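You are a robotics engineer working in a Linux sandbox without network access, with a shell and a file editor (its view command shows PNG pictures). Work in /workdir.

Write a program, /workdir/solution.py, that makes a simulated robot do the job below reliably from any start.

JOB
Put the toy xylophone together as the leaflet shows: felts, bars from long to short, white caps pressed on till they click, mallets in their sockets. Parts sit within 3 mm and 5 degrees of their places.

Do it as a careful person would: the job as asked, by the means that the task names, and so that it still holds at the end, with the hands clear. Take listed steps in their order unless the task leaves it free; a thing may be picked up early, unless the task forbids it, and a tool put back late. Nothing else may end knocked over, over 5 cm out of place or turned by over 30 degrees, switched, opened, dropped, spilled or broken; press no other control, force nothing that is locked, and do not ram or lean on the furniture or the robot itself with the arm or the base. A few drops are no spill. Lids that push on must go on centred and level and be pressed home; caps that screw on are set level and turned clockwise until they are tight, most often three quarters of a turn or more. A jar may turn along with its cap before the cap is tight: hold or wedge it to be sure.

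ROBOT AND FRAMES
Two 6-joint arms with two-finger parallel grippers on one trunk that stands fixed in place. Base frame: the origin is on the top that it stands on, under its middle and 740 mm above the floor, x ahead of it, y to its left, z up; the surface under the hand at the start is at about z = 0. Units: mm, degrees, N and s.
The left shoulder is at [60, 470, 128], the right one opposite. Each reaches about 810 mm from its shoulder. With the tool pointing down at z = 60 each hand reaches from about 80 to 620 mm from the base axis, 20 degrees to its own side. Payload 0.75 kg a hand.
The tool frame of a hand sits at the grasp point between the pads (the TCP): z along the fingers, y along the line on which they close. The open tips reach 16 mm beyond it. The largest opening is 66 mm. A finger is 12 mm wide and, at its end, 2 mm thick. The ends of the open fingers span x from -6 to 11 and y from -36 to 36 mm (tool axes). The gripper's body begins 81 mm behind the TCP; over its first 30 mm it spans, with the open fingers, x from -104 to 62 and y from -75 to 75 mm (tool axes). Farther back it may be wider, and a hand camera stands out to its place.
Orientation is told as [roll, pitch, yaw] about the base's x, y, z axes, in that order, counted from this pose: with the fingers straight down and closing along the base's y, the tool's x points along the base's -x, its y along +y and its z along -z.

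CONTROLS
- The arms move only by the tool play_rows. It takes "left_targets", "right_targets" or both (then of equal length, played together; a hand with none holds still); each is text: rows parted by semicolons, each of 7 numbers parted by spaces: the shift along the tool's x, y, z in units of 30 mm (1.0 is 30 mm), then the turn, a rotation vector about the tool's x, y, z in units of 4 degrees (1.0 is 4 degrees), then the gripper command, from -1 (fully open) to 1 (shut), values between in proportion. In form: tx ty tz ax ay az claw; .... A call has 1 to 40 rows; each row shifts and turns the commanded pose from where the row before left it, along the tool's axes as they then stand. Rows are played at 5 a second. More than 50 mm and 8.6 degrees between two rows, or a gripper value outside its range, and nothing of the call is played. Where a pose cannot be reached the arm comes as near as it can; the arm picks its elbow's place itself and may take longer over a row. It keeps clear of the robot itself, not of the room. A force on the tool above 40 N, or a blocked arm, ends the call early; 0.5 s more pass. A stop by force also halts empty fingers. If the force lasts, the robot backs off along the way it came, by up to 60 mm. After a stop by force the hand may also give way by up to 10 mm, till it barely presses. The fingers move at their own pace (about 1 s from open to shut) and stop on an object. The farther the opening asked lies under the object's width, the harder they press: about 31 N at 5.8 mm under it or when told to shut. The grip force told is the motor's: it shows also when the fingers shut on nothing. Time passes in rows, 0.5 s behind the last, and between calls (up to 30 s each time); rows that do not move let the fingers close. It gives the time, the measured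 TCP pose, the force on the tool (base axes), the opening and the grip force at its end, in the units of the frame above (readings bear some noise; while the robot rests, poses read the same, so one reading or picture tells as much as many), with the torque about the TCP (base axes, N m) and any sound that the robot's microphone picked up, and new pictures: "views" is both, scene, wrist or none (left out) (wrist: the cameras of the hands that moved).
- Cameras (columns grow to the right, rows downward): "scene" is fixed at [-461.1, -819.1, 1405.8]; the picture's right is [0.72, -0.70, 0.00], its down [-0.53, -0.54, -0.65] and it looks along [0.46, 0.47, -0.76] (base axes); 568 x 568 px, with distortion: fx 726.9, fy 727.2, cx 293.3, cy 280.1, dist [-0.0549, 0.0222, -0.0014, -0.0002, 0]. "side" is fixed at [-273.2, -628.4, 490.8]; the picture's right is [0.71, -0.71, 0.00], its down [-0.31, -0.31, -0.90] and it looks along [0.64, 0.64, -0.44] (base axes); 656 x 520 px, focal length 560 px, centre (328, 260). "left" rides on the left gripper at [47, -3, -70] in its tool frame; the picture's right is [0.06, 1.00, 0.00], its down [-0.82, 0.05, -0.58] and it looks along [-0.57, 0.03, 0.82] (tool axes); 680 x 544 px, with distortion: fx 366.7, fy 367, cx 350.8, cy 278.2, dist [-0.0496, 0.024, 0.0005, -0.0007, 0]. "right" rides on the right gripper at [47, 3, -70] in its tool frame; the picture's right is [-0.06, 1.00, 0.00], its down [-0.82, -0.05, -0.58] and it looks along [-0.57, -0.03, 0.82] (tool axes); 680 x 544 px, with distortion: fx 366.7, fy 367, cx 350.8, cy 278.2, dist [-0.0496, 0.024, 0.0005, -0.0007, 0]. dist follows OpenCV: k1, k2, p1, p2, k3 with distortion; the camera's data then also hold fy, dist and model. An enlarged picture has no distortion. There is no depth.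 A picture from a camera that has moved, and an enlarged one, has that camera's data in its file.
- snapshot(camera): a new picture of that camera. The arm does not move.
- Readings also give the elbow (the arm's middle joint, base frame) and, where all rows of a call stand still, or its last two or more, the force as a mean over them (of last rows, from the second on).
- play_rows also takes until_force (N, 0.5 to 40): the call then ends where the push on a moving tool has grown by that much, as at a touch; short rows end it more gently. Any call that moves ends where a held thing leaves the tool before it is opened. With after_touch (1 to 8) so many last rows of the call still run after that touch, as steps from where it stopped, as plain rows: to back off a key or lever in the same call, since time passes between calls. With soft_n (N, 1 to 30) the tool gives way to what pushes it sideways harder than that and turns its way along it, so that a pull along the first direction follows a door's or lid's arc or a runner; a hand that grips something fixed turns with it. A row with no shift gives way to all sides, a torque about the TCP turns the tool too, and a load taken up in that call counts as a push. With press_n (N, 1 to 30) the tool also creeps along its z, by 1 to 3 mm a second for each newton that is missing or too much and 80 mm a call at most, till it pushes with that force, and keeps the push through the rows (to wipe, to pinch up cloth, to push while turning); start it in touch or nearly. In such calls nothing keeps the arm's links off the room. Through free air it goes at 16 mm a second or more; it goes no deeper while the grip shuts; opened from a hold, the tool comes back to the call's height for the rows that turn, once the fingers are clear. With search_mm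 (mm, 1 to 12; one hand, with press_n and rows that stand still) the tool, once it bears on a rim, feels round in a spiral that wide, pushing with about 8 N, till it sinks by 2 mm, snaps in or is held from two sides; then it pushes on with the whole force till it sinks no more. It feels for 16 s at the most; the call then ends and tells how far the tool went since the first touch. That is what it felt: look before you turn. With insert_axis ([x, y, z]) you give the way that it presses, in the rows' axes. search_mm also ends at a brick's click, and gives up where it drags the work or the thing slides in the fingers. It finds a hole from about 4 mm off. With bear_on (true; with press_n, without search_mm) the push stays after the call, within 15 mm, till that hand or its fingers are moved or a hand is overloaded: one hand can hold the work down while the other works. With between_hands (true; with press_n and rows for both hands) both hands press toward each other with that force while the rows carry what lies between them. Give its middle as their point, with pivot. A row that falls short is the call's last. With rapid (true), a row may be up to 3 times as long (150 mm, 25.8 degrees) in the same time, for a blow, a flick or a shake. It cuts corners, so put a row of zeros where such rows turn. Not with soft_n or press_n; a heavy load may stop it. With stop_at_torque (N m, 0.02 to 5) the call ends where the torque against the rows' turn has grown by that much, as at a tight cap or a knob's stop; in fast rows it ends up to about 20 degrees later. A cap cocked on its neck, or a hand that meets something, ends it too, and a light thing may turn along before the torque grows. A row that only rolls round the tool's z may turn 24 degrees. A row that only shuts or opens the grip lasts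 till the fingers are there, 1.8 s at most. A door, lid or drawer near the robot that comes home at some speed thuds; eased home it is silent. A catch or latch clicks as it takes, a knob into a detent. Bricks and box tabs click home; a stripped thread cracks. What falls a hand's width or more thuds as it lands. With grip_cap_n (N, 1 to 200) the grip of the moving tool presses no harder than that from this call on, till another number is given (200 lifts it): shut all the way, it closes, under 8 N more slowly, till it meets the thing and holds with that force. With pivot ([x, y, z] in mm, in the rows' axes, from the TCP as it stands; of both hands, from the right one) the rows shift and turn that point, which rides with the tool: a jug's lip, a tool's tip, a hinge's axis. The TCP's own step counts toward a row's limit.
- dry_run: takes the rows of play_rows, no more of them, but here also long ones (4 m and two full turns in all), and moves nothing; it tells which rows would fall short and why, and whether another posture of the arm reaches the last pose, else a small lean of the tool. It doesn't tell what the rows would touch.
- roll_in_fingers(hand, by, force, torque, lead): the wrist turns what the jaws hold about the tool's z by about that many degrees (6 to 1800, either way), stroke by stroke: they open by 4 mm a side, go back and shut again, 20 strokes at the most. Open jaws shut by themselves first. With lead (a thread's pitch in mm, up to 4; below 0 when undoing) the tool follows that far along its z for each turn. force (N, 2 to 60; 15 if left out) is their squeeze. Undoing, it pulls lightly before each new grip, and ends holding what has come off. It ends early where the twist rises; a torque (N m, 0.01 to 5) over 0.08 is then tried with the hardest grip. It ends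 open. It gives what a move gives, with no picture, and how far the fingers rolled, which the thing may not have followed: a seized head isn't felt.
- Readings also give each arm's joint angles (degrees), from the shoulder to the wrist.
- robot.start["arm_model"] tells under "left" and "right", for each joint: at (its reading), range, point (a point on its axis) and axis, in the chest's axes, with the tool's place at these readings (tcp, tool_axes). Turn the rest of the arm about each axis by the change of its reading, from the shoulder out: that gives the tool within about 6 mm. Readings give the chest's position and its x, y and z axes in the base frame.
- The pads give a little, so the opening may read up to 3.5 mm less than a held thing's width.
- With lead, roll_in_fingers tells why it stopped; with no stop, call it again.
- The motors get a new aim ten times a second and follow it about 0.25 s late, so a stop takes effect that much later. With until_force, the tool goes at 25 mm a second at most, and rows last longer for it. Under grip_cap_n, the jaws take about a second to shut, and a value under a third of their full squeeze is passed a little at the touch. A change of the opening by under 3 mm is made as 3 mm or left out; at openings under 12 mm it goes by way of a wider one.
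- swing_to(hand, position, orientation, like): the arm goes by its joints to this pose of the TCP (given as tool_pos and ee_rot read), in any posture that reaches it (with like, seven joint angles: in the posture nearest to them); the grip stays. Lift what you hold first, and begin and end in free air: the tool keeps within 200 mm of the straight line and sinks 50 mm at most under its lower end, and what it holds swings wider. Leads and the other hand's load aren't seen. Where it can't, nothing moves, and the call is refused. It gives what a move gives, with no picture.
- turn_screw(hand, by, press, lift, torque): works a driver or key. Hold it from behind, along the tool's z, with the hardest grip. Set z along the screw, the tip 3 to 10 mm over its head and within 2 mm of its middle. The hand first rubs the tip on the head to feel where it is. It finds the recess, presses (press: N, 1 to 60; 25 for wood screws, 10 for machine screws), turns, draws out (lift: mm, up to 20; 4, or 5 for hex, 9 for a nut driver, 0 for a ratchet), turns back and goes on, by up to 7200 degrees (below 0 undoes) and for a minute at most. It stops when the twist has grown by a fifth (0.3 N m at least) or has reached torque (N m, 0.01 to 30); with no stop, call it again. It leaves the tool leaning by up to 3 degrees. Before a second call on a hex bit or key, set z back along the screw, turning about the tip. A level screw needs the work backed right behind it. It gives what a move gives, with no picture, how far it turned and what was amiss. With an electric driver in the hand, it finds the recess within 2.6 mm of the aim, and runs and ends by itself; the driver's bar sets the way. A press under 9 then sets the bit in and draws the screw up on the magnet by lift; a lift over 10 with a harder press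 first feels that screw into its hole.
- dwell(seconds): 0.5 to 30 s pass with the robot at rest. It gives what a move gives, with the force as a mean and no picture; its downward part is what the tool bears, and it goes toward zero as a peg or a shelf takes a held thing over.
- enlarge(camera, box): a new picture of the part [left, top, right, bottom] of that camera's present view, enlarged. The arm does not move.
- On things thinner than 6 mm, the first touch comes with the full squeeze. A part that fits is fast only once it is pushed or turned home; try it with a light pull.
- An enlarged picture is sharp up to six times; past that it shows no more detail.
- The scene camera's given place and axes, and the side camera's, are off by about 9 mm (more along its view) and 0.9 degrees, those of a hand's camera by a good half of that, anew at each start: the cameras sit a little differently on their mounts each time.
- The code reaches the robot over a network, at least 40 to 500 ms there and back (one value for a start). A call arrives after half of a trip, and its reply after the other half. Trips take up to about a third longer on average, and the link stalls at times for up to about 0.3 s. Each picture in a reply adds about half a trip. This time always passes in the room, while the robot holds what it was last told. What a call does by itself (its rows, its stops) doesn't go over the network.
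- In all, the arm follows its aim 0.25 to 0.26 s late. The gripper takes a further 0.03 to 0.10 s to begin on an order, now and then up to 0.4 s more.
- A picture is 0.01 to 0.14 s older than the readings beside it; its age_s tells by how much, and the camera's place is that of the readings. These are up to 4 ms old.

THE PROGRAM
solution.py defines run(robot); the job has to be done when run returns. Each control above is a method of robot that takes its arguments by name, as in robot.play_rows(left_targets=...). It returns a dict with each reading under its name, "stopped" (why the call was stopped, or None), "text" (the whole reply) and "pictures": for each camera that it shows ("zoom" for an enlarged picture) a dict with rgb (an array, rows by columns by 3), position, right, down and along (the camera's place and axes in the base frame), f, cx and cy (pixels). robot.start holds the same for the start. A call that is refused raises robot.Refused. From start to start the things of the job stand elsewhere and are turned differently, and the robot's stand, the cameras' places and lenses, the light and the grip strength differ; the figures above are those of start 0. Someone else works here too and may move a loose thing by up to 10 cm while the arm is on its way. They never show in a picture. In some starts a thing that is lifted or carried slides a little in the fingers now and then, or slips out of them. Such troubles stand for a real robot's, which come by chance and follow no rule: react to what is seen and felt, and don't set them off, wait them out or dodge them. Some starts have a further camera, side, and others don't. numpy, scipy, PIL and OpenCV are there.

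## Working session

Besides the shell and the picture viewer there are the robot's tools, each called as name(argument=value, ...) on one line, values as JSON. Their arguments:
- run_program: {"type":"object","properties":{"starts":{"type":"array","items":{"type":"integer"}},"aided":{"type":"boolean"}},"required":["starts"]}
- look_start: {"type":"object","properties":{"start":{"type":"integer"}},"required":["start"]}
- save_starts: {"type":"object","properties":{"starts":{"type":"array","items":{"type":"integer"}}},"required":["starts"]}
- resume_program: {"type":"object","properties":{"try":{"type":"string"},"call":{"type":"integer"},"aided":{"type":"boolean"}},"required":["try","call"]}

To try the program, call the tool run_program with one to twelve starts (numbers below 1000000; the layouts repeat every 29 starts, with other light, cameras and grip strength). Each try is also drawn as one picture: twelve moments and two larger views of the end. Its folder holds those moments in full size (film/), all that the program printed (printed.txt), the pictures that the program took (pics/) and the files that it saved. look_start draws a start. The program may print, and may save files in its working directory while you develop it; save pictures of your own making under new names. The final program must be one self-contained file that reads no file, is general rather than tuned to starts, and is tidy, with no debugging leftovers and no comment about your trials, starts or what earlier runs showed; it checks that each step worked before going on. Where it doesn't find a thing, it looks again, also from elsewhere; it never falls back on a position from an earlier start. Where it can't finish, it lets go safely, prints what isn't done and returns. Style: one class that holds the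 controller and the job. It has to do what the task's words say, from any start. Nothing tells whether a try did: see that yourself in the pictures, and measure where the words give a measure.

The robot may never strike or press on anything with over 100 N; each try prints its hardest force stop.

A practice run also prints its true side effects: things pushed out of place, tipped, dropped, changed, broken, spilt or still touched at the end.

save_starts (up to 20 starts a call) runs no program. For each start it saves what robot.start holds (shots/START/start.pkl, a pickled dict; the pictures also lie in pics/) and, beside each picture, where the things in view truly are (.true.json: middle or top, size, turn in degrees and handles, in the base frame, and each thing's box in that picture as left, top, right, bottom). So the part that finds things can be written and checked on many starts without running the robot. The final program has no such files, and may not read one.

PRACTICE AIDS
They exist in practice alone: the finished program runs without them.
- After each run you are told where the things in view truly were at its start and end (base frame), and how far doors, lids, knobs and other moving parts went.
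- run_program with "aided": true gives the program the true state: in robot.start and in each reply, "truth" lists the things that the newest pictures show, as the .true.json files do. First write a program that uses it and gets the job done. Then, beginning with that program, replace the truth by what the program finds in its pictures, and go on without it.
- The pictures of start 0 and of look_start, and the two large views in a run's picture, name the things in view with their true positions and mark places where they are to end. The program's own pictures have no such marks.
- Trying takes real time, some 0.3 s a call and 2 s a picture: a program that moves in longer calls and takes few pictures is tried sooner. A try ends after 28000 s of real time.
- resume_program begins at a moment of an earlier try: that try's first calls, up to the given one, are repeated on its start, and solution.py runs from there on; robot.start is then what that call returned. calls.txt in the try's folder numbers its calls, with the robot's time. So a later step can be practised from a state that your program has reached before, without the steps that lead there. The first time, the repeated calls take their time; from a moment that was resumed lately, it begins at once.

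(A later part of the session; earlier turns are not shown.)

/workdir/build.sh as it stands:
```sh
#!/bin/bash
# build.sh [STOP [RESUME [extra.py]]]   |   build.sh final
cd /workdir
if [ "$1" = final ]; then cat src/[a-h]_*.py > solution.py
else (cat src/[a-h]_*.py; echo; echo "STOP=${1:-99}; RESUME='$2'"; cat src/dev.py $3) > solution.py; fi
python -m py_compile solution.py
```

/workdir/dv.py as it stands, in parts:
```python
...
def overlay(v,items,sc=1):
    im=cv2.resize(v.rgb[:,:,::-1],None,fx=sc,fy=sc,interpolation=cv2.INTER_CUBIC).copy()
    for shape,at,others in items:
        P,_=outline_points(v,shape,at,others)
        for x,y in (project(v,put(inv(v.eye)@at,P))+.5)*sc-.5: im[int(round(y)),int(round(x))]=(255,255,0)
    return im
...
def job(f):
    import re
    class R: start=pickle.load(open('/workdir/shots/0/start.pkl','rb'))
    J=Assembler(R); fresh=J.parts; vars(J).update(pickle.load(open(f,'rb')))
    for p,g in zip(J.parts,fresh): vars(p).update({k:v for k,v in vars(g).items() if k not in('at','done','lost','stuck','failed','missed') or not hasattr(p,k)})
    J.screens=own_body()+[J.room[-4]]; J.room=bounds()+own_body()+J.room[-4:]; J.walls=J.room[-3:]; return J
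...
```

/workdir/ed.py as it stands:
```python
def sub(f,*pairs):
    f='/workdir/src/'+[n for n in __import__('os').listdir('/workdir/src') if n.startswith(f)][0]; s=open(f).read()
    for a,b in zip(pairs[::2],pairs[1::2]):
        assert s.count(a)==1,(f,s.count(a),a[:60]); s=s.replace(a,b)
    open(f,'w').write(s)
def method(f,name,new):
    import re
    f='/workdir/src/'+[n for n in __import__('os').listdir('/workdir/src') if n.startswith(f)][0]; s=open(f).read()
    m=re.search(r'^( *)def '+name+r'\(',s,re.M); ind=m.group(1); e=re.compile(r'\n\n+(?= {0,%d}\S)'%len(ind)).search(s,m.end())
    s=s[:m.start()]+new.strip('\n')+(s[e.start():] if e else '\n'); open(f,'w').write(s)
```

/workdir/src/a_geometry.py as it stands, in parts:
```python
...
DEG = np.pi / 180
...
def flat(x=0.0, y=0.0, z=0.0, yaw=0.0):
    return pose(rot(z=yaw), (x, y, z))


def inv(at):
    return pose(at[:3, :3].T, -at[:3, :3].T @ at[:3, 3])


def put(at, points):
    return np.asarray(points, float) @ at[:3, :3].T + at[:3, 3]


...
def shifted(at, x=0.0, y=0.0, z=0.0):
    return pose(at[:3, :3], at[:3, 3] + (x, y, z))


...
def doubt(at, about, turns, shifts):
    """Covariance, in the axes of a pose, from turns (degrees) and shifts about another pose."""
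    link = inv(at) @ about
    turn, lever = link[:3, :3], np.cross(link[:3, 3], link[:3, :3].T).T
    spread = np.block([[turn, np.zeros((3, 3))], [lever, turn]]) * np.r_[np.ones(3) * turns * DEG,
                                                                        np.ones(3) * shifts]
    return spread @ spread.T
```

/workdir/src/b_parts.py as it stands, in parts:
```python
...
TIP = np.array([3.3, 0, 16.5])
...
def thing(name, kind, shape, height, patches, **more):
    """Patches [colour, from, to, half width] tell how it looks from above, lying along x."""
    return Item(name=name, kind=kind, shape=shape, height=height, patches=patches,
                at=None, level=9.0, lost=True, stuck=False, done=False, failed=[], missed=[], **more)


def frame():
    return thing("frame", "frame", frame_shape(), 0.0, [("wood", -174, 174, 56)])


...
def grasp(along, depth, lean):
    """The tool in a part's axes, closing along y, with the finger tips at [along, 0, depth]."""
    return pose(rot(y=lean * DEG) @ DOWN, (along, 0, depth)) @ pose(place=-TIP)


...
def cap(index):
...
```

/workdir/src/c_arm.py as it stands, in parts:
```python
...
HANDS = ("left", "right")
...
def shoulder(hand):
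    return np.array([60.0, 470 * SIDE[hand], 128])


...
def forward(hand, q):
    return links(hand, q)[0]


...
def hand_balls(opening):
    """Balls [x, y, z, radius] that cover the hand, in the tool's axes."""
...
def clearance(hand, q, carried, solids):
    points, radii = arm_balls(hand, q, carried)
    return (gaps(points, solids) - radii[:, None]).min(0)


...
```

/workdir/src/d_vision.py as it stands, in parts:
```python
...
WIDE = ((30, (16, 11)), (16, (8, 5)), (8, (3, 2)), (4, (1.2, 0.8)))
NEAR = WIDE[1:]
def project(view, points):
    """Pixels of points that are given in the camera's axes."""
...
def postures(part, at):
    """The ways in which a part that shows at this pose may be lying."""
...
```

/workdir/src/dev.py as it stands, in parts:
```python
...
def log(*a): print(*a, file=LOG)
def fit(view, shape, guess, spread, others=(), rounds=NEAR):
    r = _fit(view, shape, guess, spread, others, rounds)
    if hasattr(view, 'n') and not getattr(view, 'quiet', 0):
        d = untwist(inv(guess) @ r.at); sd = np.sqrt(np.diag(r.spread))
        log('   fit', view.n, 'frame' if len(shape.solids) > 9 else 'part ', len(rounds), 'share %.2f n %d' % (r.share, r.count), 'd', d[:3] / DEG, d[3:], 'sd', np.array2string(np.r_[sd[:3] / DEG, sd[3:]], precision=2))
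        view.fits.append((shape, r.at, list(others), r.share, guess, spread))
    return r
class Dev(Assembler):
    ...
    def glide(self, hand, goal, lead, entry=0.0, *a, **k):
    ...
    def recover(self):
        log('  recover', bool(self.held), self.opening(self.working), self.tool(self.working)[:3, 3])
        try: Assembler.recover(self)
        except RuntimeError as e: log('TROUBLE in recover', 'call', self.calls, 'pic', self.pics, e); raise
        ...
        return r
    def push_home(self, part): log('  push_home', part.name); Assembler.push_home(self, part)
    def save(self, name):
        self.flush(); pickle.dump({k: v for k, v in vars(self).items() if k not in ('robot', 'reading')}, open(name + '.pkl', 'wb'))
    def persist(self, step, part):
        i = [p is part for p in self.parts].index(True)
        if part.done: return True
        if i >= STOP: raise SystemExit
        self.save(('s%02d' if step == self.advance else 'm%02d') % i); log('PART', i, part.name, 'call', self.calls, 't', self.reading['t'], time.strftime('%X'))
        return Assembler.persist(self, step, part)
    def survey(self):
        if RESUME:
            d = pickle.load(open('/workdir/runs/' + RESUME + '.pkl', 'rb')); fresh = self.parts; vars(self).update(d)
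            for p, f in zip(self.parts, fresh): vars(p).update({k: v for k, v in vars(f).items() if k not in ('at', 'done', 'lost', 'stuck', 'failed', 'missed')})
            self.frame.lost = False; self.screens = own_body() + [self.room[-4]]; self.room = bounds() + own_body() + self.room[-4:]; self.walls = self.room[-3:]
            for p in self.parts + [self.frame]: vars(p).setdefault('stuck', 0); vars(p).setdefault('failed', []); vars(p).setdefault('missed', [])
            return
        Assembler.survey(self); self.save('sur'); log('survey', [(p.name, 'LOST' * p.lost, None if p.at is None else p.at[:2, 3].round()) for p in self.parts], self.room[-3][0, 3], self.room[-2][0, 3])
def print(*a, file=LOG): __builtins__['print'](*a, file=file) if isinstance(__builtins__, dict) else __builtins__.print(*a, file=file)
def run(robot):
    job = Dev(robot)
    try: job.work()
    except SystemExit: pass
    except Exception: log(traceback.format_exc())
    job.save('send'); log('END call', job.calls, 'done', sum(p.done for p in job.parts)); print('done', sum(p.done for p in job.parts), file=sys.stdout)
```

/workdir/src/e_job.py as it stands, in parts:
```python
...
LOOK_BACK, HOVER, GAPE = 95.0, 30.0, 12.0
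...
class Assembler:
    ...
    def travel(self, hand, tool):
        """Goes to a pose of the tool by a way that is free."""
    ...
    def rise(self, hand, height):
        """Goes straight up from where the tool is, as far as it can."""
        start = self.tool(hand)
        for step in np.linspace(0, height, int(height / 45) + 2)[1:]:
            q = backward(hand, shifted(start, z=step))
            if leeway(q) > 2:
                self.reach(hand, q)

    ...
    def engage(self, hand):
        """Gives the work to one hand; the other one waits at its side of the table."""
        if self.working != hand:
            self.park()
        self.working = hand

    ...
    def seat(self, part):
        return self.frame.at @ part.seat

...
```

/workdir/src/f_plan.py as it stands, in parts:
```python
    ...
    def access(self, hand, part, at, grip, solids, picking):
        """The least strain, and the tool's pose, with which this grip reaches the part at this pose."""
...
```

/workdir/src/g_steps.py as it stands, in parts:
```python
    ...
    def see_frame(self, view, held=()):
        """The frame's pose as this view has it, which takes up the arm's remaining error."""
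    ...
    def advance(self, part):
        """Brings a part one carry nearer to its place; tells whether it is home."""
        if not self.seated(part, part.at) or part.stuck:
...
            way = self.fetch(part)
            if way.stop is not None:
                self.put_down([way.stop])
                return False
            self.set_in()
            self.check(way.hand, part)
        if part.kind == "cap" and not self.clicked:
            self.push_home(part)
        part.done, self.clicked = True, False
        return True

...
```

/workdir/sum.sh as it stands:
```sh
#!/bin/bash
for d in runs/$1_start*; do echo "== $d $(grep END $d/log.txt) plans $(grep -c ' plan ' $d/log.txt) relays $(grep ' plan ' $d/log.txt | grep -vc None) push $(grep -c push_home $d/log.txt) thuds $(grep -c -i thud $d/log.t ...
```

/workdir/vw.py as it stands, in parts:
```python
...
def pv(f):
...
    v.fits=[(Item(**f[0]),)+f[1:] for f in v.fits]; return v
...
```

```bash
cd /workdir && python - <<'E'
from ed import *
method('g_steps','push_home','''
    def push_home(self, part):
        """Presses a cap that sits on its pin with the tips of the shut fingers, till it clicks.

        The push has to be central. The tips creep away from the shoulder under load, so their long
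        side is laid that way, and where the cap stays silent they try again a little to the side.
        """
        solids, top, ways = self.room + self.solids(part), put(self.seat(part), (0, 0, 7)), []
        tips = Item(turns=[flat(yaw=yaw * DEG) for yaw in (0, 160, -160)], width=part.width, entry=part.entry)
        for hand, lean in product(HANDS, (0, 15, -15, 30, -30)):
            x, y, _ = top - shoulder(hand)
            aim = flat(*top, np.arctan2(y, x))
            ways.append((*self.access(hand, tips, aim, grasp(0, abs(lean) / 12, lean), solids, False), hand, aim))
        _, tool, hand, aim = min(ways, key=lambda way: way[0])
        if tool is None:
            raise RuntimeError("neither hand can press it")
        grip = inv(self.frame.at) @ tool
        self.engage(hand)
        self.travel(hand, shifted(tool, z=HOVER + 10))
        seen = self.see_frame(self.look(hand))
        if seen is None:
            self.frame.lost = True
            raise RuntimeError("the frame is not where it was")
        self.grip(hand, 0)
        for aside in ((-1.5, 0), (-3.5, 0), (-2, 1.5), (-2, -1.5), (1, 0)):
            if not self.clicked:
                self.glide(hand, shifted(seen @ grip, *aim[:2, :2] @ aside, -4), TIP, 14, 30)
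                self.rise(hand, 22)
        self.rise(hand, 40)
        self.grip(hand, 66)
        if not self.clicked:
            part.stuck = True
            raise RuntimeError("it does not click")
''')
sub('g_steps','''part.pushes > 2 and not self.clicked:
            part.pushes, self.clicked = 0, False
''','''part.stuck:
            part.stuck = self.clicked = False
''')
sub('b_parts','pushes=0, ','stuck=False, ')
E
sed -i "s/'pushes'/'stuck'/g" dv.py src/dev.py
cat > x_drop.py <<'E'

_Dev = Dev
class Dev(_Dev):
    plan_drop = None
    def fetch(self, part):
        if not hasattr(self, 'rng'): self.rng = np.random.default_rng(int(abs(self.frame.at[0, 3] * 1000))); self.dropped = set()
        self.plan_drop = None
        if part.name not in self.dropped and self.rng.random() < dict(felt=.6, bar=.2, cap=.45, mallet=.7)[part.kind]:
            self.plan_drop = int(self.rng.choice([1, 1, 2, 2, 2, 3, 4]))
        self.dropped.add(part.name)
        return _Dev.fetch(self, part)
    def look(self, hand):
        if self.held and self.plan_drop and self.held.hand == hand: self.drop(hand)
        return _Dev.look(self, hand)
    def drop(self, hand):
        self.plan_drop = None; log('DROP', self.held.part.name, self.tool(hand)[:3, 3], 'call', self.calls)
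        self.grip(hand, self.held.part.width + 8); self.grip(hand, 0); raise RuntimeError('injected drop')
    def reach(self, hand, q):
        _Dev.reach(self, hand, q)
        if self.held and self.plan_drop and self.held.hand == hand:
            self.plan_drop -= 1
            if not self.plan_drop: self.drop(hand)
    def persist(self, step, part):
        ok = _Dev.persist(self, step, part)
        if not ok:
            log('GIVEUP', part.name)
            try: self.recover()
            except RuntimeError: pass
        return ok or part.kind in ('cap', 'mallet')
E
./build.sh 99 '' x_drop.py && echo ok
```

```text
ok
```

run_program(starts=[46,47,48,51])

```text
start 46: the program ran to its end; ended at 2398 s after 1739 calls; force stops 0; side effects: none; picture: runs/030_start46/film.png
truly, at the start (base frame, mm): xylophone frame middle [330.0, 38.0, 28.0], turned -90.0 degrees; felt strip middle [455.0, 19.0, 13.0], turned -91.0 degrees; felt strip middle [503.0, 18.0, 13.0], turned -91.0 degrees; red xylophone bar middle [163.0, -256.0, 5.0], turned 169.0 degrees; orange xylophone bar middle [351.0, 259.0, 5.0], turned 7.0 degrees; yellow xylophone bar middle [425.0, -282.0, 5.0], turned -70.0 degrees; green xylophone bar middle [278.0, 464.0, 5.0], turned -122.0 degrees; teal xylophone bar middle [27.0, 152.0, 5.0], turned -47.0 degrees; blue xylophone bar middle [179.0, -23.0, 5.0], turned -9.0 degrees; purple xylophone bar middle [170.0, 270.0, 5.0], turned -82.0 degrees; pink xylophone bar middle [306.0, -239.0, 5.0], turned -118.0 degrees; wooden mallet middle [511.0, -270.0, 15.0], turned -168.0 degrees; wooden mallet middle [555.0, -261.0, 15.0], turned 12.0 degrees; pin cap middle [440.0, 201.0, 7.0], turned 83.0 degrees; pin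 cap middle [416.0, 454.0, 7.0], turned -88.0 degrees; pin cap middle [416.0, 352.0, 7.0], turned -132.0 degrees
truly, at the end (base frame, mm): xylophone frame middle [330.0, 38.0, 28.0], turned -90.0 degrees; felt strip middle [290.0, 51.0, 33.0], turned -86.0 degrees; felt strip middle [371.0, 52.0, 33.0], turned -93.0 degrees; red xylophone bar middle [331.0, 185.0, 40.0], turned -180.0 degrees; orange xylophone bar middle [331.0, 147.0, 40.0], turned -180.0 degrees; yellow xylophone bar middle [330.0, 108.0, 40.0], turned -1.0 degrees; green xylophone bar middle [329.0, 71.0, 40.0], turned -180.0 degrees; teal xylophone bar middle [331.0, 32.0, 40.0], turned 0.0 degrees; blue xylophone bar middle [330.0, -4.0, 40.0], turned -180.0 degrees; purple xylophone bar middle [329.0, -42.0, 40.0], turned -180.0 degrees; pink xylophone bar middle [330.0, -81.0, 40.0], turned -180.0 degrees; wooden mallet middle [306.0, -121.0, 89.0], turned 99.0 degrees; wooden mallet middle [357.0, -122.0, 89.0], turned 115.0 degrees; pin cap middle [295.0, -43.0, 53.0], turned 24.0 degrees; pin cap middle [282.0, 185.0, 53.0], turned 164.0 degrees; pin cap middle [289.0, 71.0, 53.0], turned -40.0 degrees
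done 18

start 47: the program ran to its end; ended at 1833 s after 1172 calls; force stops 0; side effects: none; picture: runs/030_start47/film.png
truly, at the start (base frame, mm): xylophone frame middle [355.0, 61.0, 28.0], turned -91.0 degrees; felt strip middle [463.0, 36.0, 13.0], turned -90.0 degrees; felt strip middle [511.0, 36.0, 13.0], turned -90.0 degrees; red xylophone bar middle [285.0, -285.0, 5.0], turned -99.0 degrees; orange xylophone bar middle [99.0, 117.0, 5.0], turned 119.0 degrees; yellow xylophone bar middle [178.0, -85.0, 5.0], turned 89.0 degrees; green xylophone bar middle [218.0, 349.0, 5.0], turned -52.0 degrees; teal xylophone bar middle [417.0, 350.0, 5.0], turned -177.0 degrees; blue xylophone bar middle [93.0, -242.0, 5.0], turned 70.0 degrees; purple xylophone bar middle [636.0, 333.0, 5.0], turned 71.0 degrees; pink xylophone bar middle [353.0, -212.0, 5.0], turned -80.0 degrees; wooden mallet middle [430.0, -281.0, 15.0], turned 165.0 degrees; wooden mallet middle [473.0, -292.0, 15.0], turned -15.0 degrees; pin cap middle [396.0, 400.0, 7.0], turned 106.0 degrees; pin cap middle [357.0, 283.0, 7.0], turned -106.0 degrees; pin cap middle [300.0, 312.0, 7.0], turned 87.0 degrees
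truly, at the end (base frame, mm): xylophone frame middle [355.0, 61.0, 28.0], turned -91.0 degrees; felt strip middle [315.0, 75.0, 33.0], turned -88.0 degrees; felt strip middle [396.0, 73.0, 33.0], turned -94.0 degrees; red xylophone bar middle [357.0, 208.0, 40.0], turned 179.0 degrees; orange xylophone bar middle [357.0, 170.0, 40.0], turned 180.0 degrees; yellow xylophone bar middle [357.0, 132.0, 40.0], turned 179.0 degrees; green xylophone bar middle [356.0, 95.0, 40.0], turned 0.0 degrees; teal xylophone bar middle [355.0, 57.0, 40.0], turned -1.0 degrees; blue xylophone bar middle [98.0, -242.0, 12.0], turned 80.0 degrees; purple xylophone bar middle [636.0, 333.0, 5.0], turned 71.0 degrees; pink xylophone bar middle [353.0, -212.0, 5.0], turned -80.0 degrees; wooden mallet middle [430.0, -281.0, 15.0], turned 165.0 degrees; wooden mallet middle [473.0, -292.0, 15.0], turned -15.0 degrees; pin cap middle [396.0, 400.0, 7.0], turned 106.0 degrees; pin cap middle [357.0, 283.0, 7.0], turned -106.0 degrees; pin cap middle [300.0, 312.0, 7.0], turned 87.0 degrees
done 7

start 48: the program ran to its end; ended at 2259 s after 1500 calls; force stops 2, the hardest at 44 N; side effects: none; picture: runs/030_start48/film.png
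truly, at the start (base frame, mm): xylophone frame middle [263.0, 36.0, 28.0], turned -87.0 degrees; felt strip middle [375.0, 49.0, 13.0], turned -94.0 degrees; felt strip middle [423.0, 46.0, 13.0], turned -94.0 degrees; red xylophone bar middle [244.0, -293.0, 5.0], turned -96.0 degrees; orange xylophone bar middle [78.0, 225.0, 5.0], turned -101.0 degrees; yellow xylophone bar middle [361.0, -269.0, 5.0], turned -83.0 degrees; green xylophone bar middle [544.0, 301.0, 5.0], turned -92.0 degrees; teal xylophone bar middle [373.0, 307.0, 5.0], turned -65.0 degrees; blue xylophone bar middle [80.0, -115.0, 5.0], turned 82.0 degrees; purple xylophone bar middle [286.0, 512.0, 5.0], turned 17.0 degrees; pink xylophone bar middle [303.0, -242.0, 5.0], turned -97.0 degrees; wooden mallet middle [418.0, -241.0, 15.0], turned 180.0 degrees; wooden mallet middle [462.0, -241.0, 15.0], turned 0.0 degrees; pin cap middle [195.0, 362.0, 7.0], turned 160.0 degrees; pin cap middle [439.0, 272.0, 7.0], turned 157.0 degrees; pin cap middle [231.0, 266.0, 7.0], turned -173.0 degrees
truly, at the end (base frame, mm): xylophone frame middle [263.0, 35.0, 28.0], turned -87.0 degrees; felt strip middle [222.0, 47.0, 33.0], turned 96.0 degrees; felt strip middle [304.0, 50.0, 33.0], turned -91.0 degrees; red xylophone bar middle [257.0, 181.0, 40.0], turned 3.0 degrees; orange xylophone bar middle [258.0, 144.0, 40.0], turned -177.0 degrees; yellow xylophone bar middle [260.0, 106.0, 40.0], turned 3.0 degrees; green xylophone bar middle [261.0, 68.0, 40.0], turned -177.0 degrees; teal xylophone bar middle [264.0, 30.0, 40.0], turned -177.0 degrees; blue xylophone bar middle [265.0, -7.0, 40.0], turned 3.0 degrees; purple xylophone bar middle [267.0, -46.0, 40.0], turned 4.0 degrees; pink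 xylophone bar middle [268.0, -84.0, 40.0], turned 3.0 degrees; wooden mallet middle [248.0, -123.0, 89.0], turned 83.0 degrees; wooden mallet middle [295.0, -122.0, 89.0], turned 145.0 degrees; pin cap middle [220.0, 66.0, 53.0], turned 99.0 degrees; pin cap middle [232.0, -48.0, 53.0], turned 146.0 degrees; pin cap middle [227.0, 265.0, 7.0], turned -167.0 degrees
done 18

start 51: the program ran to its end; ended at 829 s after 508 calls; force stops 0; side effects: none; picture: runs/030_start51/film.png
truly, at the start (base frame, mm): xylophone frame middle [355.0, 47.0, 28.0], turned -89.0 degrees; felt strip middle [459.0, 29.0, 13.0], turned -91.0 degrees; felt strip middle [507.0, 29.0, 13.0], turned -91.0 degrees; red xylophone bar middle [178.0, -198.0, 5.0], turned 77.0 degrees; orange xylophone bar middle [272.0, 453.0, 5.0], turned 105.0 degrees; yellow xylophone bar middle [163.0, -355.0, 5.0], turned 175.0 degrees; green xylophone bar middle [172.0, 46.0, 5.0], turned -51.0 degrees; teal xylophone bar middle [119.0, 213.0, 5.0], turned -68.0 degrees; blue xylophone bar middle [191.0, -68.0, 5.0], turned -6.0 degrees; purple xylophone bar middle [476.0, 507.0, 5.0], turned 16.0 degrees; pink xylophone bar middle [276.0, -224.0, 5.0], turned -61.0 degrees; wooden mallet middle [441.0, -290.0, 15.0], turned -176.0 degrees; wooden mallet middle [485.0, -287.0, 15.0], turned 4.0 degrees; pin cap middle [442.0, 303.0, 7.0], turned 152.0 degrees; pin cap middle [236.0, 206.0, 7.0], turned 101.0 degrees; pin cap middle [245.0, 239.0, 7.0], turned -11.0 degrees
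truly, at the end (base frame, mm): xylophone frame middle [355.0, 47.0, 28.0], turned -89.0 degrees; felt strip middle [314.0, 61.0, 33.0], turned -86.0 degrees; felt strip middle [394.0, 61.0, 33.0], turned -93.0 degrees; red xylophone bar middle [353.0, 194.0, 40.0], turned -180.0 degrees; orange xylophone bar middle [353.0, 157.0, 40.0], turned 1.0 degrees; yellow xylophone bar middle [221.0, -199.0, 10.0], turned 131.0 degrees; green xylophone bar middle [172.0, 46.0, 5.0], turned -51.0 degrees; teal xylophone bar middle [119.0, 213.0, 5.0], turned -68.0 degrees; blue xylophone bar middle [191.0, -68.0, 5.0], turned -6.0 degrees; purple xylophone bar middle [476.0, 507.0, 5.0], turned 16.0 degrees; pink xylophone bar middle [276.0, -224.0, 5.0], turned -60.0 degrees; wooden mallet middle [441.0, -290.0, 15.0], turned -176.0 degrees; wooden mallet middle [485.0, -287.0, 15.0], turned 4.0 degrees; pin cap middle [442.0, 303.0, 7.0], turned 152.0 degrees; pin cap middle [236.0, 206.0, 7.0], turned 101.0 degrees; pin cap middle [245.0, 239.0, 7.0], turned -11.0 degrees
done 4
```

```bash
cd /workdir && for d in runs/030_start*; do echo "== $d $(grep END $d/log.txt)"; grep -E "^DROP|TROUBLE|pick_out|Error|GIVEUP|on withdrawing" $d/log.txt | grep -v "injected" | sed 's/array//g; s/(the readings.*//; s/  */ /g; s/[()]//g' | cut -c1-110 | head -34; done
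```

```text
== runs/030_start46 END call 1739 done 18
DROP felt 1 [461. 92.5 95.1] call 163
 pick_out felt 1 [40, 41, 42, 43] True [460.6, 25.5, 13. ], [ 0., -0., 1.]
TROUBLE red bar call 292 pic 55 stopped: stopped right hand: the held thing left the tool; the commanded pose 
 pick_out red bar [56, 57, 58, 59] True [ 112.9, -279.3, 4.6], [0., 0., 1.]
TROUBLE red bar call 339 pic 61 stopped: stopped right hand: the held thing left the tool; the commanded pose 
 pick_out red bar [62, 63, 64, 65] True [ 178. , -188.4, 4.5], [-0., -0., 1.]
DROP purple bar [222.7 180.2 118.6] call 709
 pick_out purple bar [98, 99, 100, 101] True [222. , 181.4, 6. ], [ 0., -0., 1.]
DROP cap 3 [482.8 399.5 56.3] call 913
 pick_out cap 3 [120, 121, 122, 123] True [461.8, 368.3, 6.3], [-1., -0., -0.]
TROUBLE cap 3 call 936 pic 124 it is not where it was
 pick_out cap 3 [125, 126, 127, 128] True [462.5, 369.9, 5.4], [ 0., -0., 1.]
TROUBLE cap 3 call 960 pic 129 it is not where it was
 pick_out cap 3 [130, 131, 132, 133] False [462.5, 369.9, 5.4], [ 0., -0., 1.]
TROUBLE cap 3 call 989 pic 135 refused: it found no way there; nothing moved
 pick_out cap 3 [136, 137, 138, 139] False [462.5, 369.9, 5.4], [ 0., -0., 1.]
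TROUBLE cap 3 call 1020 pic 141 refused: it found no way there; nothing moved
 pick_out cap 3 [142, 143, 144, 145] False [462.5, 369.9, 5.4], [ 0., -0., 1.]
TROUBLE cap 3 call 1051 pic 147 refused: it found no way there; nothing moved
 pick_out cap 3 [148, 149, 150, 151] False [462.5, 369.9, 5.4], [ 0., -0., 1.]
TROUBLE cap 3 call 1083 pic 153 refused: it found no way there; nothing moved
 pick_out cap 3 [154, 155, 156, 157] False [462.5, 369.9, 5.4], [ 0., -0., 1.]
TROUBLE cap 3 call 1114 pic 159 refused: it found no way there; nothing moved
GIVEUP cap 3
DROP cap 4 [414.8 360.4 54.6] call 1133
TROUBLE cap 4 call 1146 pic 162 refused: it found no way there; nothing moved
TROUBLE cap 4 call 1156 pic 163 refused: it found no way there; nothing moved
TROUBLE cap 4 call 1166 pic 164 refused: it found no way there; nothing moved
TROUBLE cap 4 call 1176 pic 165 refused: it found no way there; nothing moved
TROUBLE cap 4 call 1186 pic 166 refused: it found no way there; nothing moved
 pick_out cap 4 [167, 168, 169, 170] True [416.6, 356.9, 5.8], [0., 0., 1.]
DROP cap 6 [444.9 322.6 55.1] call 1312
 pick_out cap 6 [181, 182, 183, 184] True [440. , 322.2, 5.7], [ 0., -0., 1.]
DROP cap 8 [225.9 77.3 108. ] call 1461
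== runs/030_start47 END call 1172 done 7
DROP felt 2 [508.4 105.8 59.5] call 166
 pick_out felt 2 [41, 42, 43, 44] False [508.6, 99.3, 12.5], [0., 0., 1.]
 pick_out felt 2 [45, 46, 47, 48] True [508.7, 38.1, 12.5], [ 0., -0., 1.]
DROP orange bar [ 97.5 119.7 89.3] call 358
 pick_out orange bar [65, 66, 67, 68] True [100.3, 121.1, 4.7], [ 0., -0., 1.]
DROP teal bar [415.5 352.6 50.9] call 516
 pick_out teal bar [83, 84, 85, 86] True [415., 351., 3.], [-0., 0., 1.]
DROP blue bar [ 85.5 -245.5 89.6] call 604
 pick_out blue bar [93, 94, 95, 96] False [ 85.4, -245.9, 5. ], [0., 0., 1.]
 pick_out blue bar [97, 98, 99, 100] False [ 85.4, -245.9, 5. ], [0., 0., 1.]
 pick_out blue bar [101, 102, 103] False [ 85.4, -245.9, 5. ], [0., 0., 1.]
 pick_out blue bar [104, 105, 106] False [ 85.4, -245.9, 5. ], [0., 0., 1.]
 pick_out blue bar [107, 108, 109] False [ 85.4, -245.9, 5. ], [0., 0., 1.]
 pick_out blue bar [110, 111, 112] False [ 85.4, -245.9, 5. ], [0., 0., 1.]
TROUBLE blue bar call 718 pic 114 refused: it found no way there; nothing moved
 pick_out blue bar [115, 116, 117, 118] False [ 85.4, -245.9, 5. ], [0., 0., 1.]
 pick_out blue bar [119, 120, 121, 122] False [ 85.4, -245.9, 5. ], [0., 0., 1.]
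 pick_out blue bar [123, 124, 125] False [ 85.4, -245.9, 5. ], [0., 0., 1.]
 pick_out blue bar [126, 127, 128] False [ 85.4, -245.9, 5. ], [0., 0., 1.]
 pick_out blue bar [129, 130, 131] False [ 85.4, -245.9, 5. ], [0., 0., 1.]
 pick_out blue bar [132, 133, 134] False [ 85.4, -245.9, 5. ], [0., 0., 1.]
 pick_out blue bar [135, 136, 137] False [ 85.4, -245.9, 5. ], [0., 0., 1.]
 pick_out blue bar [138, 139, 140] False [ 85.4, -245.9, 5. ], [0., 0., 1.]
 pick_out blue bar [141, 142, 143] False [ 85.4, -245.9, 5. ], [0., 0., 1.]
 pick_out blue bar [144, 145, 146] False [ 85.4, -245.9, 5. ], [0., 0., 1.]
 pick_out blue bar [147, 148, 149] False [ 85.4, -245.9, 5. ], [0., 0., 1.]
 pick_out blue bar [150, 151, 152] True [-101.5, 217.4, 32.6], [-0. , -0.6, 0.8]
TROUBLE blue bar call 904 pic 152 neither hand can bring it to its place
 pick_out blue bar [153, 154, 155, 156] False [-101.5, 217.4, 32.6], [-0. , -0.6, 0.8]
 pick_out blue bar [157] False [-101.5, 217.4, 32.6], [-0. , -0.6, 0.8]
 pick_out blue bar [158, 159, 160] False [-101.5, 217.4, 32.6], [-0. , -0.6, 0.8]
 pick_out blue bar [161, 162, 163] True [-109.3, 120.2, 24.5], [-0. , -0.6, 0.8]
TROUBLE blue bar call 963 pic 163 neither hand can bring it to its place
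 pick_out blue bar [164, 165, 166, 167] False [-109.3, 120.2, 24.5], [-0. , -0.6, 0.8]
== runs/030_start48 END call 1500 done 18
 pick_out orange bar [50, 51, 52, 53] True [297.6, -13.3, 21.1], [-0. , -0.4, 0.9]
TROUBLE orange bar call 290 pic 53 neither hand can bring it to its place
 pick_out orange bar [54, 55, 56, 57] True [ 72.1, 226.9, 4.4], [0., 0., 1.]
DROP green bar [535.8 308.4 54.2] call 460
 pick_out green bar [71, 72, 73, 74] True [535.5, 308.3, 2.9], [-0., -0., 1.]
DROP cap 2 [431.6 391.5 55.4] call 757
 pick_out cap 2 [101, 102, 103, 104] True [426.1, 387.2, 6.5], [-1., 0., 0.]
TROUBLE cap 2 call 791 pic 106 stopped: stopped left hand: the force on the tool passed its limit at 43 N 
TROUBLE cap 2 call 802 pic 108 it is not where it was
 pick_out cap 2 [109, 110, 111, 112] True [426.1, 386.3, 6.4], [-1., 0., -0.]
TROUBLE cap 2 call 832 pic 114 stopped: stopped left hand: the force on the tool passed its limit at 44 N 
TROUBLE cap 2 call 840 pic 115 it is not where it was
 pick_out cap 2 [116, 117, 118, 119] False [419.8, 387.8, 8.8], [-0., 0., 1.]
TROUBLE cap 2 call 873 pic 121 refused: it found no way there; nothing moved
 pick_out cap 2 [122, 123, 124, 125] False [419.8, 387.8, 8.8], [-0., 0., 1.]
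TROUBLE cap 2 call 905 pic 127 refused: it found no way there; nothing moved
 pick_out cap 2 [128, 129, 130, 131] False [419.8, 387.8, 8.8], [-0., 0., 1.]
TROUBLE cap 2 call 940 pic 133 refused: it found no way there; nothing moved
GIVEUP cap 2
DROP cap 6 [178.5 284. 88.6] call 1090
 pick_out cap 6 [148, 149, 150, 151] True [174.2, 297.2, 8.1], [ 0., -0., 1.]
DROP cap 8 [224.9 277.2 55.4] call 1268
TROUBLE cap 8 call 1283 pic 166 there is no free way
TROUBLE cap 8 call 1296 pic 168 there is no free way
TROUBLE cap 8 call 1309 pic 170 there is no free way
TROUBLE cap 8 call 1322 pic 172 there is no free way
TROUBLE cap 8 call 1335 pic 174 there is no free way
TROUBLE cap 8 call 1348 pic 176 there is no free way
TROUBLE cap 8 call 1369 pic 178 refused: it found no way there; nothing moved
GIVEUP cap 8
DROP mallet 1 [ 415.3 -225.8 97.4] call 1391
 pick_out mallet 1 [181, 182, 183, 184] True [ 418.4, -215.3, 12.2], [-0., 0., 1.]
== runs/030_start51 END call 508 done 4
DROP felt 1 [313.7 125.3 101. ] call 127
 pick_out felt 1 [37, 38, 39, 40] True [317.7, 58.5, 33. ], [-0., 0., 1.]
DROP felt 2 [511.3 95. 93.9] call 165
 pick_out felt 2 [43, 44, 45, 46] True [510.5, 28.1, 12.5], [ 0., -0., 1.]
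DROP yellow bar [ 247.4 -207.9 130.7] call 328
 pick_out yellow bar [61, 62, 63, 64] True [ 223.3, -200. , 9. ], [-0. , -0.2, 1. ]
TROUBLE yellow bar call 350 pic 64 neither hand can bring it to its place
 pick_out yellow bar [65, 66, 67, 68] True [ 222.6, -200.1, 8.8], [-0. , -0.2, 1. ]
TROUBLE yellow bar call 379 pic 68 neither hand can bring it to its place
 pick_out yellow bar [69, 70, 71, 72] True [ 218.8, -195.1, 8.5], [-0. , -0.2, 1. ]
TROUBLE yellow bar call 406 pic 72 neither hand can bring it to its place
 pick_out yellow bar [73, 74, 75, 76] True [ 222.8, -200.1, 8.6], [-0. , -0.2, 1. ]
TROUBLE yellow bar call 430 pic 76 neither hand can bring it to its place
TROUBLE yellow bar call 448 pic 78 refused: it found no way there; nothing moved
 pick_out yellow bar [79, 80, 81, 82] True [ 218.8, -195.4, 9.1], [-0. , -0.2, 1. ]
TROUBLE yellow bar call 476 pic 82 neither hand can bring it to its place
 pick_out yellow bar [83, 84, 85, 86] True [ 222.7, -200. , 8.5], [-0. , -0.2, 1. ]
TROUBLE yellow bar call 500 pic 86 neither hand can bring it to its place
GIVEUP yellow bar
```

```bash
cd /workdir && cat > t27.py <<'E'
from dv import *
for f in ('46/t0989','46/t1146','47/t0718','48/t0873','48/t1369','51/t0448'):
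    J=job('runs/030_start'+f+'.pkl'); h=J.working; q=J.aim[h]; T=forward(h,q)
    print(f,h,(q/DEG).round(),T[:3,3].round(),T[:3,2],clearance(h,q,hand_balls(66),J.room)[:7].round())
E
python t27.py; awk '/DROP cap 2/,/call 802/' runs/030_start48/log.txt | grep -v -E "^      (lag|xy)|^cap" | cut -c1-150 | tail -22; python vw.py 1.5 3 030_start46:124:240,90,460,290 030_start46:129:240,90,460,290 030_start48:106:240,90,460,290 030_start48:53:120,0,560,400
```

```text
46/t0989 left [ -6. -74. 109.  -1. 113.  35.] [ 64. 467. 343.] [ 0.52 -0.07 -0.85] [121.  35. 759. 333. 374.  35. 755.]
46/t1146 left [  17.  -57.   95.  -33.   92. -133.] [182. 395. 469.] [ 0.77 -0.32 -0.55] [162.  47. 709. 325. 303.  18. 740.]
47/t0718 left [ -6. -90. 132.  -7.  79. -19.] [129. 441. 307.] [ 0.84 -0.2  -0.5 ] [ 77.  14. 727. 324. 371.  40. 762.]
48/t0873 left [ -6. -83. 107. -14. 105.  21.] [ 36. 424. 374.] [ 0.72 -0.31 -0.62] [ 98.  25. 749. 312. 339.  39. 772.]
48/t1369 left [ -4. -92. 154. -48.  65. -90.] [146. 330. 248.] [ 0.61 -0.71 -0.35] [ 71.  11. 627. 272. 317.  21. 705.]
51/t0448 right [  5. -79. 139.  37.  75. -82.] [ 150. -346.  286.] [ 0.56  0.63 -0.54] [110. 650.  30. 262. 317. 698.  37.]
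TROUBLE cap 2 call 791 pic 106 stopped: stopped (left hand): the force on the tool passed its limit at 43 N (the readings are from after the stop); th
  recover False 26.0 [409.  383.6  45.8]
   EXTRA 792 {'stops so far': '1, the hardest at 43 N'}
   792 play_rows claw -0.09 w 36.1 F [1.6, -0.4, -2.9] [409.  383.8  45.9]
   EXTRA 793 {'stops so far': '1, the hardest at 43 N'}
   EXTRA 794 {'stops so far': '1, the hardest at 43 N'}
   EXTRA 795 {'stops so far': '1, the hardest at 43 N'}
   795 play_rows claw -1.00 w 66.0 F [2.0, -0.2, -5.3] [408.1 383.7 117.2]
  plan cap 2 left cost 3.3 lean 15 at [420.4 387.6   8. ] stop None
   EXTRA 796 {'stops so far': '1, the hardest at 43 N'}
   EXTRA 797 {'stops so far': '1, the hardest at 43 N'}
   EXTRA 798 {'stops so far': '1, the hardest at 43 N'}
   fit 107 part  3 share 0.67 n 67 d [ 0.1  0.  -0.1] [ 4.  -1.1  0.4] sd [0.39 0.39 2.97 0.15 0.15 0.94]
   EXTRA 800 {'stops so far': '1, the hardest at 43 N'}
   800 play_rows claw 0.21 w 26.0 F [-2.9, 0.9, -2.1] [392.4 404.6 113.5]
   EXTRA 801 {'stops so far': '1, the hardest at 43 N'}
   fit 108 part  3 share 0.46 n 65 d [-0.1 -0.  -0.3] [1.3 0.1 1.1] sd [0.38 0.39 2.93 0.21 0.09 0.81]
   fit 108 part  4 share 0.38 n 54 d [0.1 0.  0.2] [ 1.   1.6 -0.3] sd [0.38 0.39 2.94 0.22 0.11 0.83]
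   fit 108 part  3 share 0.16 n 22 d [-0.  -0.   0.2] [-3.8 -3.9 -0.1] sd [0.39 0.4  2.97 0.4  0.15 0.94]
   fit 108 part  3 share 0.13 n 17 d [-0.  0. -0.] [ 0.4 -0.1 -0.1] sd [0.4  0.4  2.98 0.27 0.24 0.96]
   fit 108 part  4 share 0.51 n 73 d [ 0.1  0.1 -0.8] [2.1 0.1 5.5] sd [0.79 0.9  3.79 0.24 0.09 1.15]
TROUBLE cap 2 call 802 pic 108 it is not where it wasTraceback (most recent call last):
  File "/workdir/vw.py", line 25, in <module>
    cv2.imwrite('v/m.png',np.vstack([np.hstack(ims[i:i+cols]) for i in range(0,len(ims),cols)]))
                                     ~~~~~~~~~^^^^^^^^^^^^^^^
    return _nx.concatenate(arrs, 1, dtype=dtype, casting=casting)
           ~~~~~~~~~~~~~~~^^^^^^^^^^^^^^^^^^^^^^^^^^^^^^^^^^^^^^^
ValueError: all the input array dimensions except for the concatenation axis must match exactly, but along dimension 0, the array at index 0 has size 600 and the array at index 1 has size 300
```

View /workdir/v/m.png

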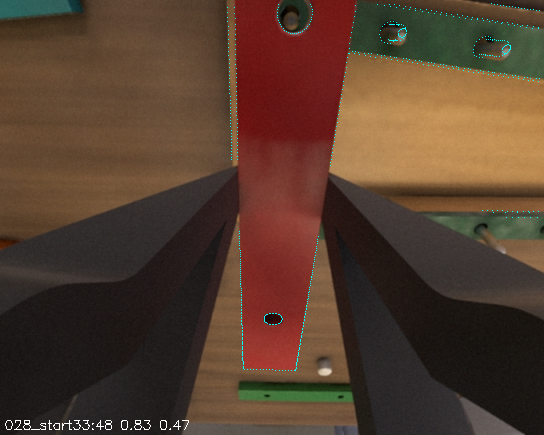

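```bash
cd /workdir && grep -B14 "TROUBLE cap 2 call 791" runs/030_start48/log.txt | grep -v -E "^      (lag|xy)|^cap" | cut -c1-150; grep -B6 "TROUBLE cap 3 call 936" runs/030_start46/log.txt | cut -c1-100; python vw.py 1.3 4 030_start46:124:240,90,460,290 030_start46:129:240,90,460,290 030_start48:106:240,90,460,290 030_start48:108:240,90,460,290
```

```text
   fit 105 part  3 share 0.24 n 24 d [ 0.4 -0.  -0. ] [ 0.1 -3.1 -2.2] sd [2.22 0.4  0.4  0.94 0.25 0.92]
   fit 105 part  4 share 0.74 n 74 d [-0.  -0.4  0. ] [-0.9  5.   2. ] sd [0.99 0.88 3.9  0.13 1.39 1.43]
   786 play_rows claw 0.21 w 26.0 F [-10.0, -2.5, -0.5] [426.9 438.3 103.2]
   fit 106 part  3 share 0.49 n 71 d [ 0.  -0.  -0.2] [-2.3 -0.7  0.3] sd [0.38 0.4  2.95 0.33 0.09 0.79]
   fit 106 part  4 share 0.59 n 85 d [-0.1  0.  -0.1] [-4.7 -0.6 -0.3] sd [0.37 0.4  2.92 0.33 0.08 0.71]
   fit 106 part  3 share 0.06 n 9 d [ 0. -0. -0.] [ 0.3 -1.9 -0.1] sd [0.4  0.4  2.99 0.64 0.33 0.97]
   fit 106 part  3 share 0.45 n 34 d [ 0.1  0.  -0.1] [-2.4  5.  -0. ] sd [0.39 0.4  2.98 0.51 0.12 0.98]
   fit 106 part  4 share 0.61 n 87 d [-0.2  0.1 -0.3] [-2.8 -0.6  1. ] sd [0.72 0.95 3.81 0.44 0.09 0.98]
   EXTRA 791 {'stopped': 'stopped (left hand): the force on the tool passed its limit at 43 N (the readings are from after the stop); the commanded po
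   glide left [404.5 387.7  12.9] entry 0 end 33.4 miss [ 5.2 -2. ] ang [-0.44 -1.19 -0.01] q [-25.    5.  154.  145.4  39.8   6.1]
      z  [31.9 32.3 33.4]
      Fz [15.3 27.6 14.6]
TROUBLE cap 2 call 791 pic 106 stopped: stopped (left hand): the force on the tool passed its limit at 43 N (the readings are from after the stop); th
  plan cap 3 left cost 20.0 lean 46 at [461.8 368.3   6.3] stop None
   fit 124 part  3 share 0.62 n 60 d [-0.3 -0.  -0. ] [ 0.3 -0.9  0.5] sd [1.81 0.4  0.4  0.84 0.17 
   fit 124 part  4 share 0.62 n 60 d [-0.4 -0.  -0. ] [ 0.3 -0.9  0.5] sd [1.83 0.4  0.4  0.84 0.17 
   fit 124 part  3 share 0.62 n 60 d [-0.3 -0.  -0. ] [0.3 7.  0.6] sd [1.82 0.4  0.4  0.84 0.17 1.3
   fit 124 part  3 share 0.22 n 20 d [-1.6 -0.  -0. ] [-0.1  4.8 -3.9] sd [2.3  0.4  0.4  0.98 0.23 
   fit 124 part  4 share 0.56 n 53 d [ 0.1 -0.1  0.1] [-3.6  0.9 -1.5] sd [0.96 0.99 3.96 2.18 0.17 
TROUBLE cap 3 call 936 pic 124 it is not where it was
```

View /workdir/v/m.png

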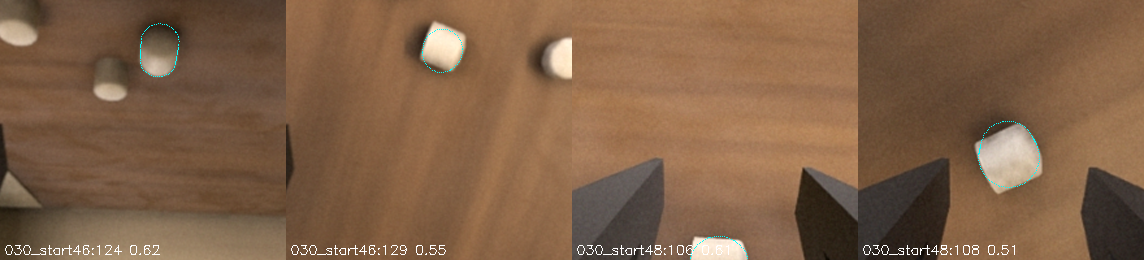

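```bash
cd /workdir && cat vw.py | head -14; cat > t28.py <<'E'
from vw import *
C=cap(0)
def trial(run,ns,xy,show=None):
    V=[pv(run,n) for n in ns]; out=[]
    for k,g in enumerate(postures(C,flat(*xy,7))):
        up=flat(*g[:3,3]); sp=doubt(g,up,(0.5,0.5,12),(7,7,1.5)); at=g; rounds=WIDE; F=[]
        for v in V:
            f=fit(v,C.shape,at,sp,[],rounds)
            if f.count>0: at,rounds,sp=f.at,NEAR,f.spread+doubt(f.at,up,0.4,1.5); F.append(f)
        out.append((sum((f.share-.6)*f.count for f in F),k,np.arctan2(at[1,2],at[0,2])/DEG,at[:3,3],np.array([f.share for f in F]),F))
    print(run,ns,'up',round(out[0][0]),out[0][4],'down',round(out[1][0]))
    B=sorted(out[2:],key=lambda o:-o[0])
    for o in B[:4]: print('   %.0f yaw %.0f'%(o[0],o[2]),o[3],o[4])
    ims=[]
    for v,f in zip(V,B[0][5]):
        im=overlay(v,[(C.shape,f.at,[])],3); c=(project(v,put(inv(v.eye),[f.at[:3,3]]))[0]*3).astype(int); im=np.pad(im,((70,70),(70,70),(0,0))); ims.append(im[c[1]:c[1]+140,c[0]:c[0]+140])
    return np.hstack(ims+[ims[0]*0]*(4-len(ims)))
I=[trial('030_start46',[120,121,122,123],(462,368)),trial('030_start46',[125,126,127,128],(462,368)),trial('030_start48',[101,102,103,104],(426,387)),trial('030_start48',[109,110,111,112],(426,387))]
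cv2.imwrite('v/m.png',np.vstack([np.hstack(I[:2]),np.hstack(I[2:])]))
E
python t28.py
```

```text
import sys
from dv import *
def pv(f):
    d=pickle.load(open(f+'.pkl','rb')); v=Item(**d); v.rgb=cv2.imread(f+'.png')[:,:,::-1].copy(); prep(v); v.free=free_pixels(v,v.mount@twist(v.errors[6:]))
    if v.usual is not None: v.table=table_tone(v,v.usual)
    v.fits=[(Item(**f[0]),)+f[1:] for f in v.fits]; return v
def resurvey(run):
    J=job(f'runs/{run}/s00.pkl'); V=[]
    first=int(__import__('re').search(r'fit (\d+)',open(f'runs/{run}/log.txt').read())[1])
    for n in range(1,first):
        v=pv(f'runs/{run}/p%03d'%n); V.append(J.settle(v))
    return J,V
if __name__=='__main__':
    # vw.py scale cols run:pic[:x0,y0,x1,y1] ...Traceback (most recent call last):
  File "/workdir/t28.py", line 18, in <module>
    I=[trial('030_start46',[120,121,122,123],(462,368)),trial('030_start46',[125,126,127,128],(462,368)),trial('030_start48',[101,102,103,104],(426,387)),trial('030_start48',[109,110,111,112],(426,387))]
       ~~~~~^^^^^^^^^^^^^^^^^^^^^^^^^^^^^^^^^^^^^^^^^^^
  File "/workdir/t28.py", line 4, in trial
    V=[pv(run,n) for n in ns]; out=[]
       ~~^^^^^^^
TypeError: pv() takes 1 positional argument but 2 were given
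```

View /workdir/v/m.png

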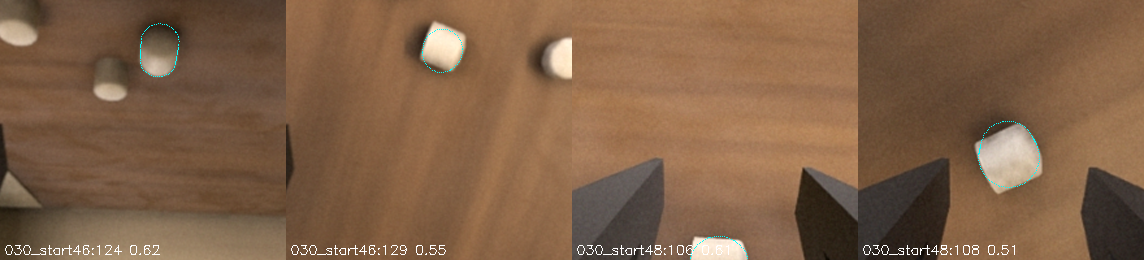

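```bash
cd /workdir && sed -i "s|V=\[pv(run,n) for n in ns\]|V=[pv(f'runs/{run}/p%03d'%n) for n in ns]|" t28.py && python t28.py
```

```text
030_start46 [120, 121, 122, 123] up 2 [0.43 0.81 0.51 0.52] down -23
   25 yaw 178 [461.63 368.58   6.8 ] [0.59 0.81 0.78 0.75]
   11 yaw 170 [461.58 368.62   6.61] [0.37 0.68 0.78 0.74]
   -1 yaw -89 [463.03 369.92   7.48] [0.62 0.69 0.53 0.43]
   -2 yaw -2 [461.91 368.7    6.84] [0.57 0.59 0.6  0.59]
030_start46 [125, 126, 127, 128] up 7 [0.56 0.59 0.81 0.54] down -20
   10 yaw -172 [461.96 368.46   5.37] [0.49 0.78 0.71 0.68]
   -4 yaw 90 [462.68 370.09   4.53] [0.46 0.58 0.67 0.48]
   -5 yaw -162 [461.81 368.67   5.66] [0.47 0.65 0.55 0.6 ]
   -5 yaw 4 [462.08 368.59   5.76] [0.57 0.59 0.57 0.54]
030_start48 [101, 102, 103, 104] up -3 [0.48 0.48 0.71 0.54] down -25
   18 yaw 89 [426.08 387.19   6.37] [0.59 0.68 0.76 0.7 ]
   15 yaw -92 [425.66 386.2    7.16] [0.67 0.6  0.76 0.66]
   5 yaw 96 [425.92 387.28   6.29] [0.5  0.65 0.65 0.71]
   -3 yaw -179 [426.4  386.07   9.15] [0.47 0.56 0.71 0.52]
030_start48 [109, 110, 111, 112] up 1 [0.51 0.61 0.68 0.59] down -25
   20 yaw 89 [426.11 386.37   6.37] [0.64 0.67 0.77 0.7 ]
   8 yaw -91 [425.62 385.62   7.13] [0.55 0.55 0.76 0.68]
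   4 yaw 97 [425.88 386.94   6.14] [0.51 0.66 0.66 0.65]
   -2 yaw 73 [426.32 385.98   6.38] [0.58 0.47 0.59 0.65]
```

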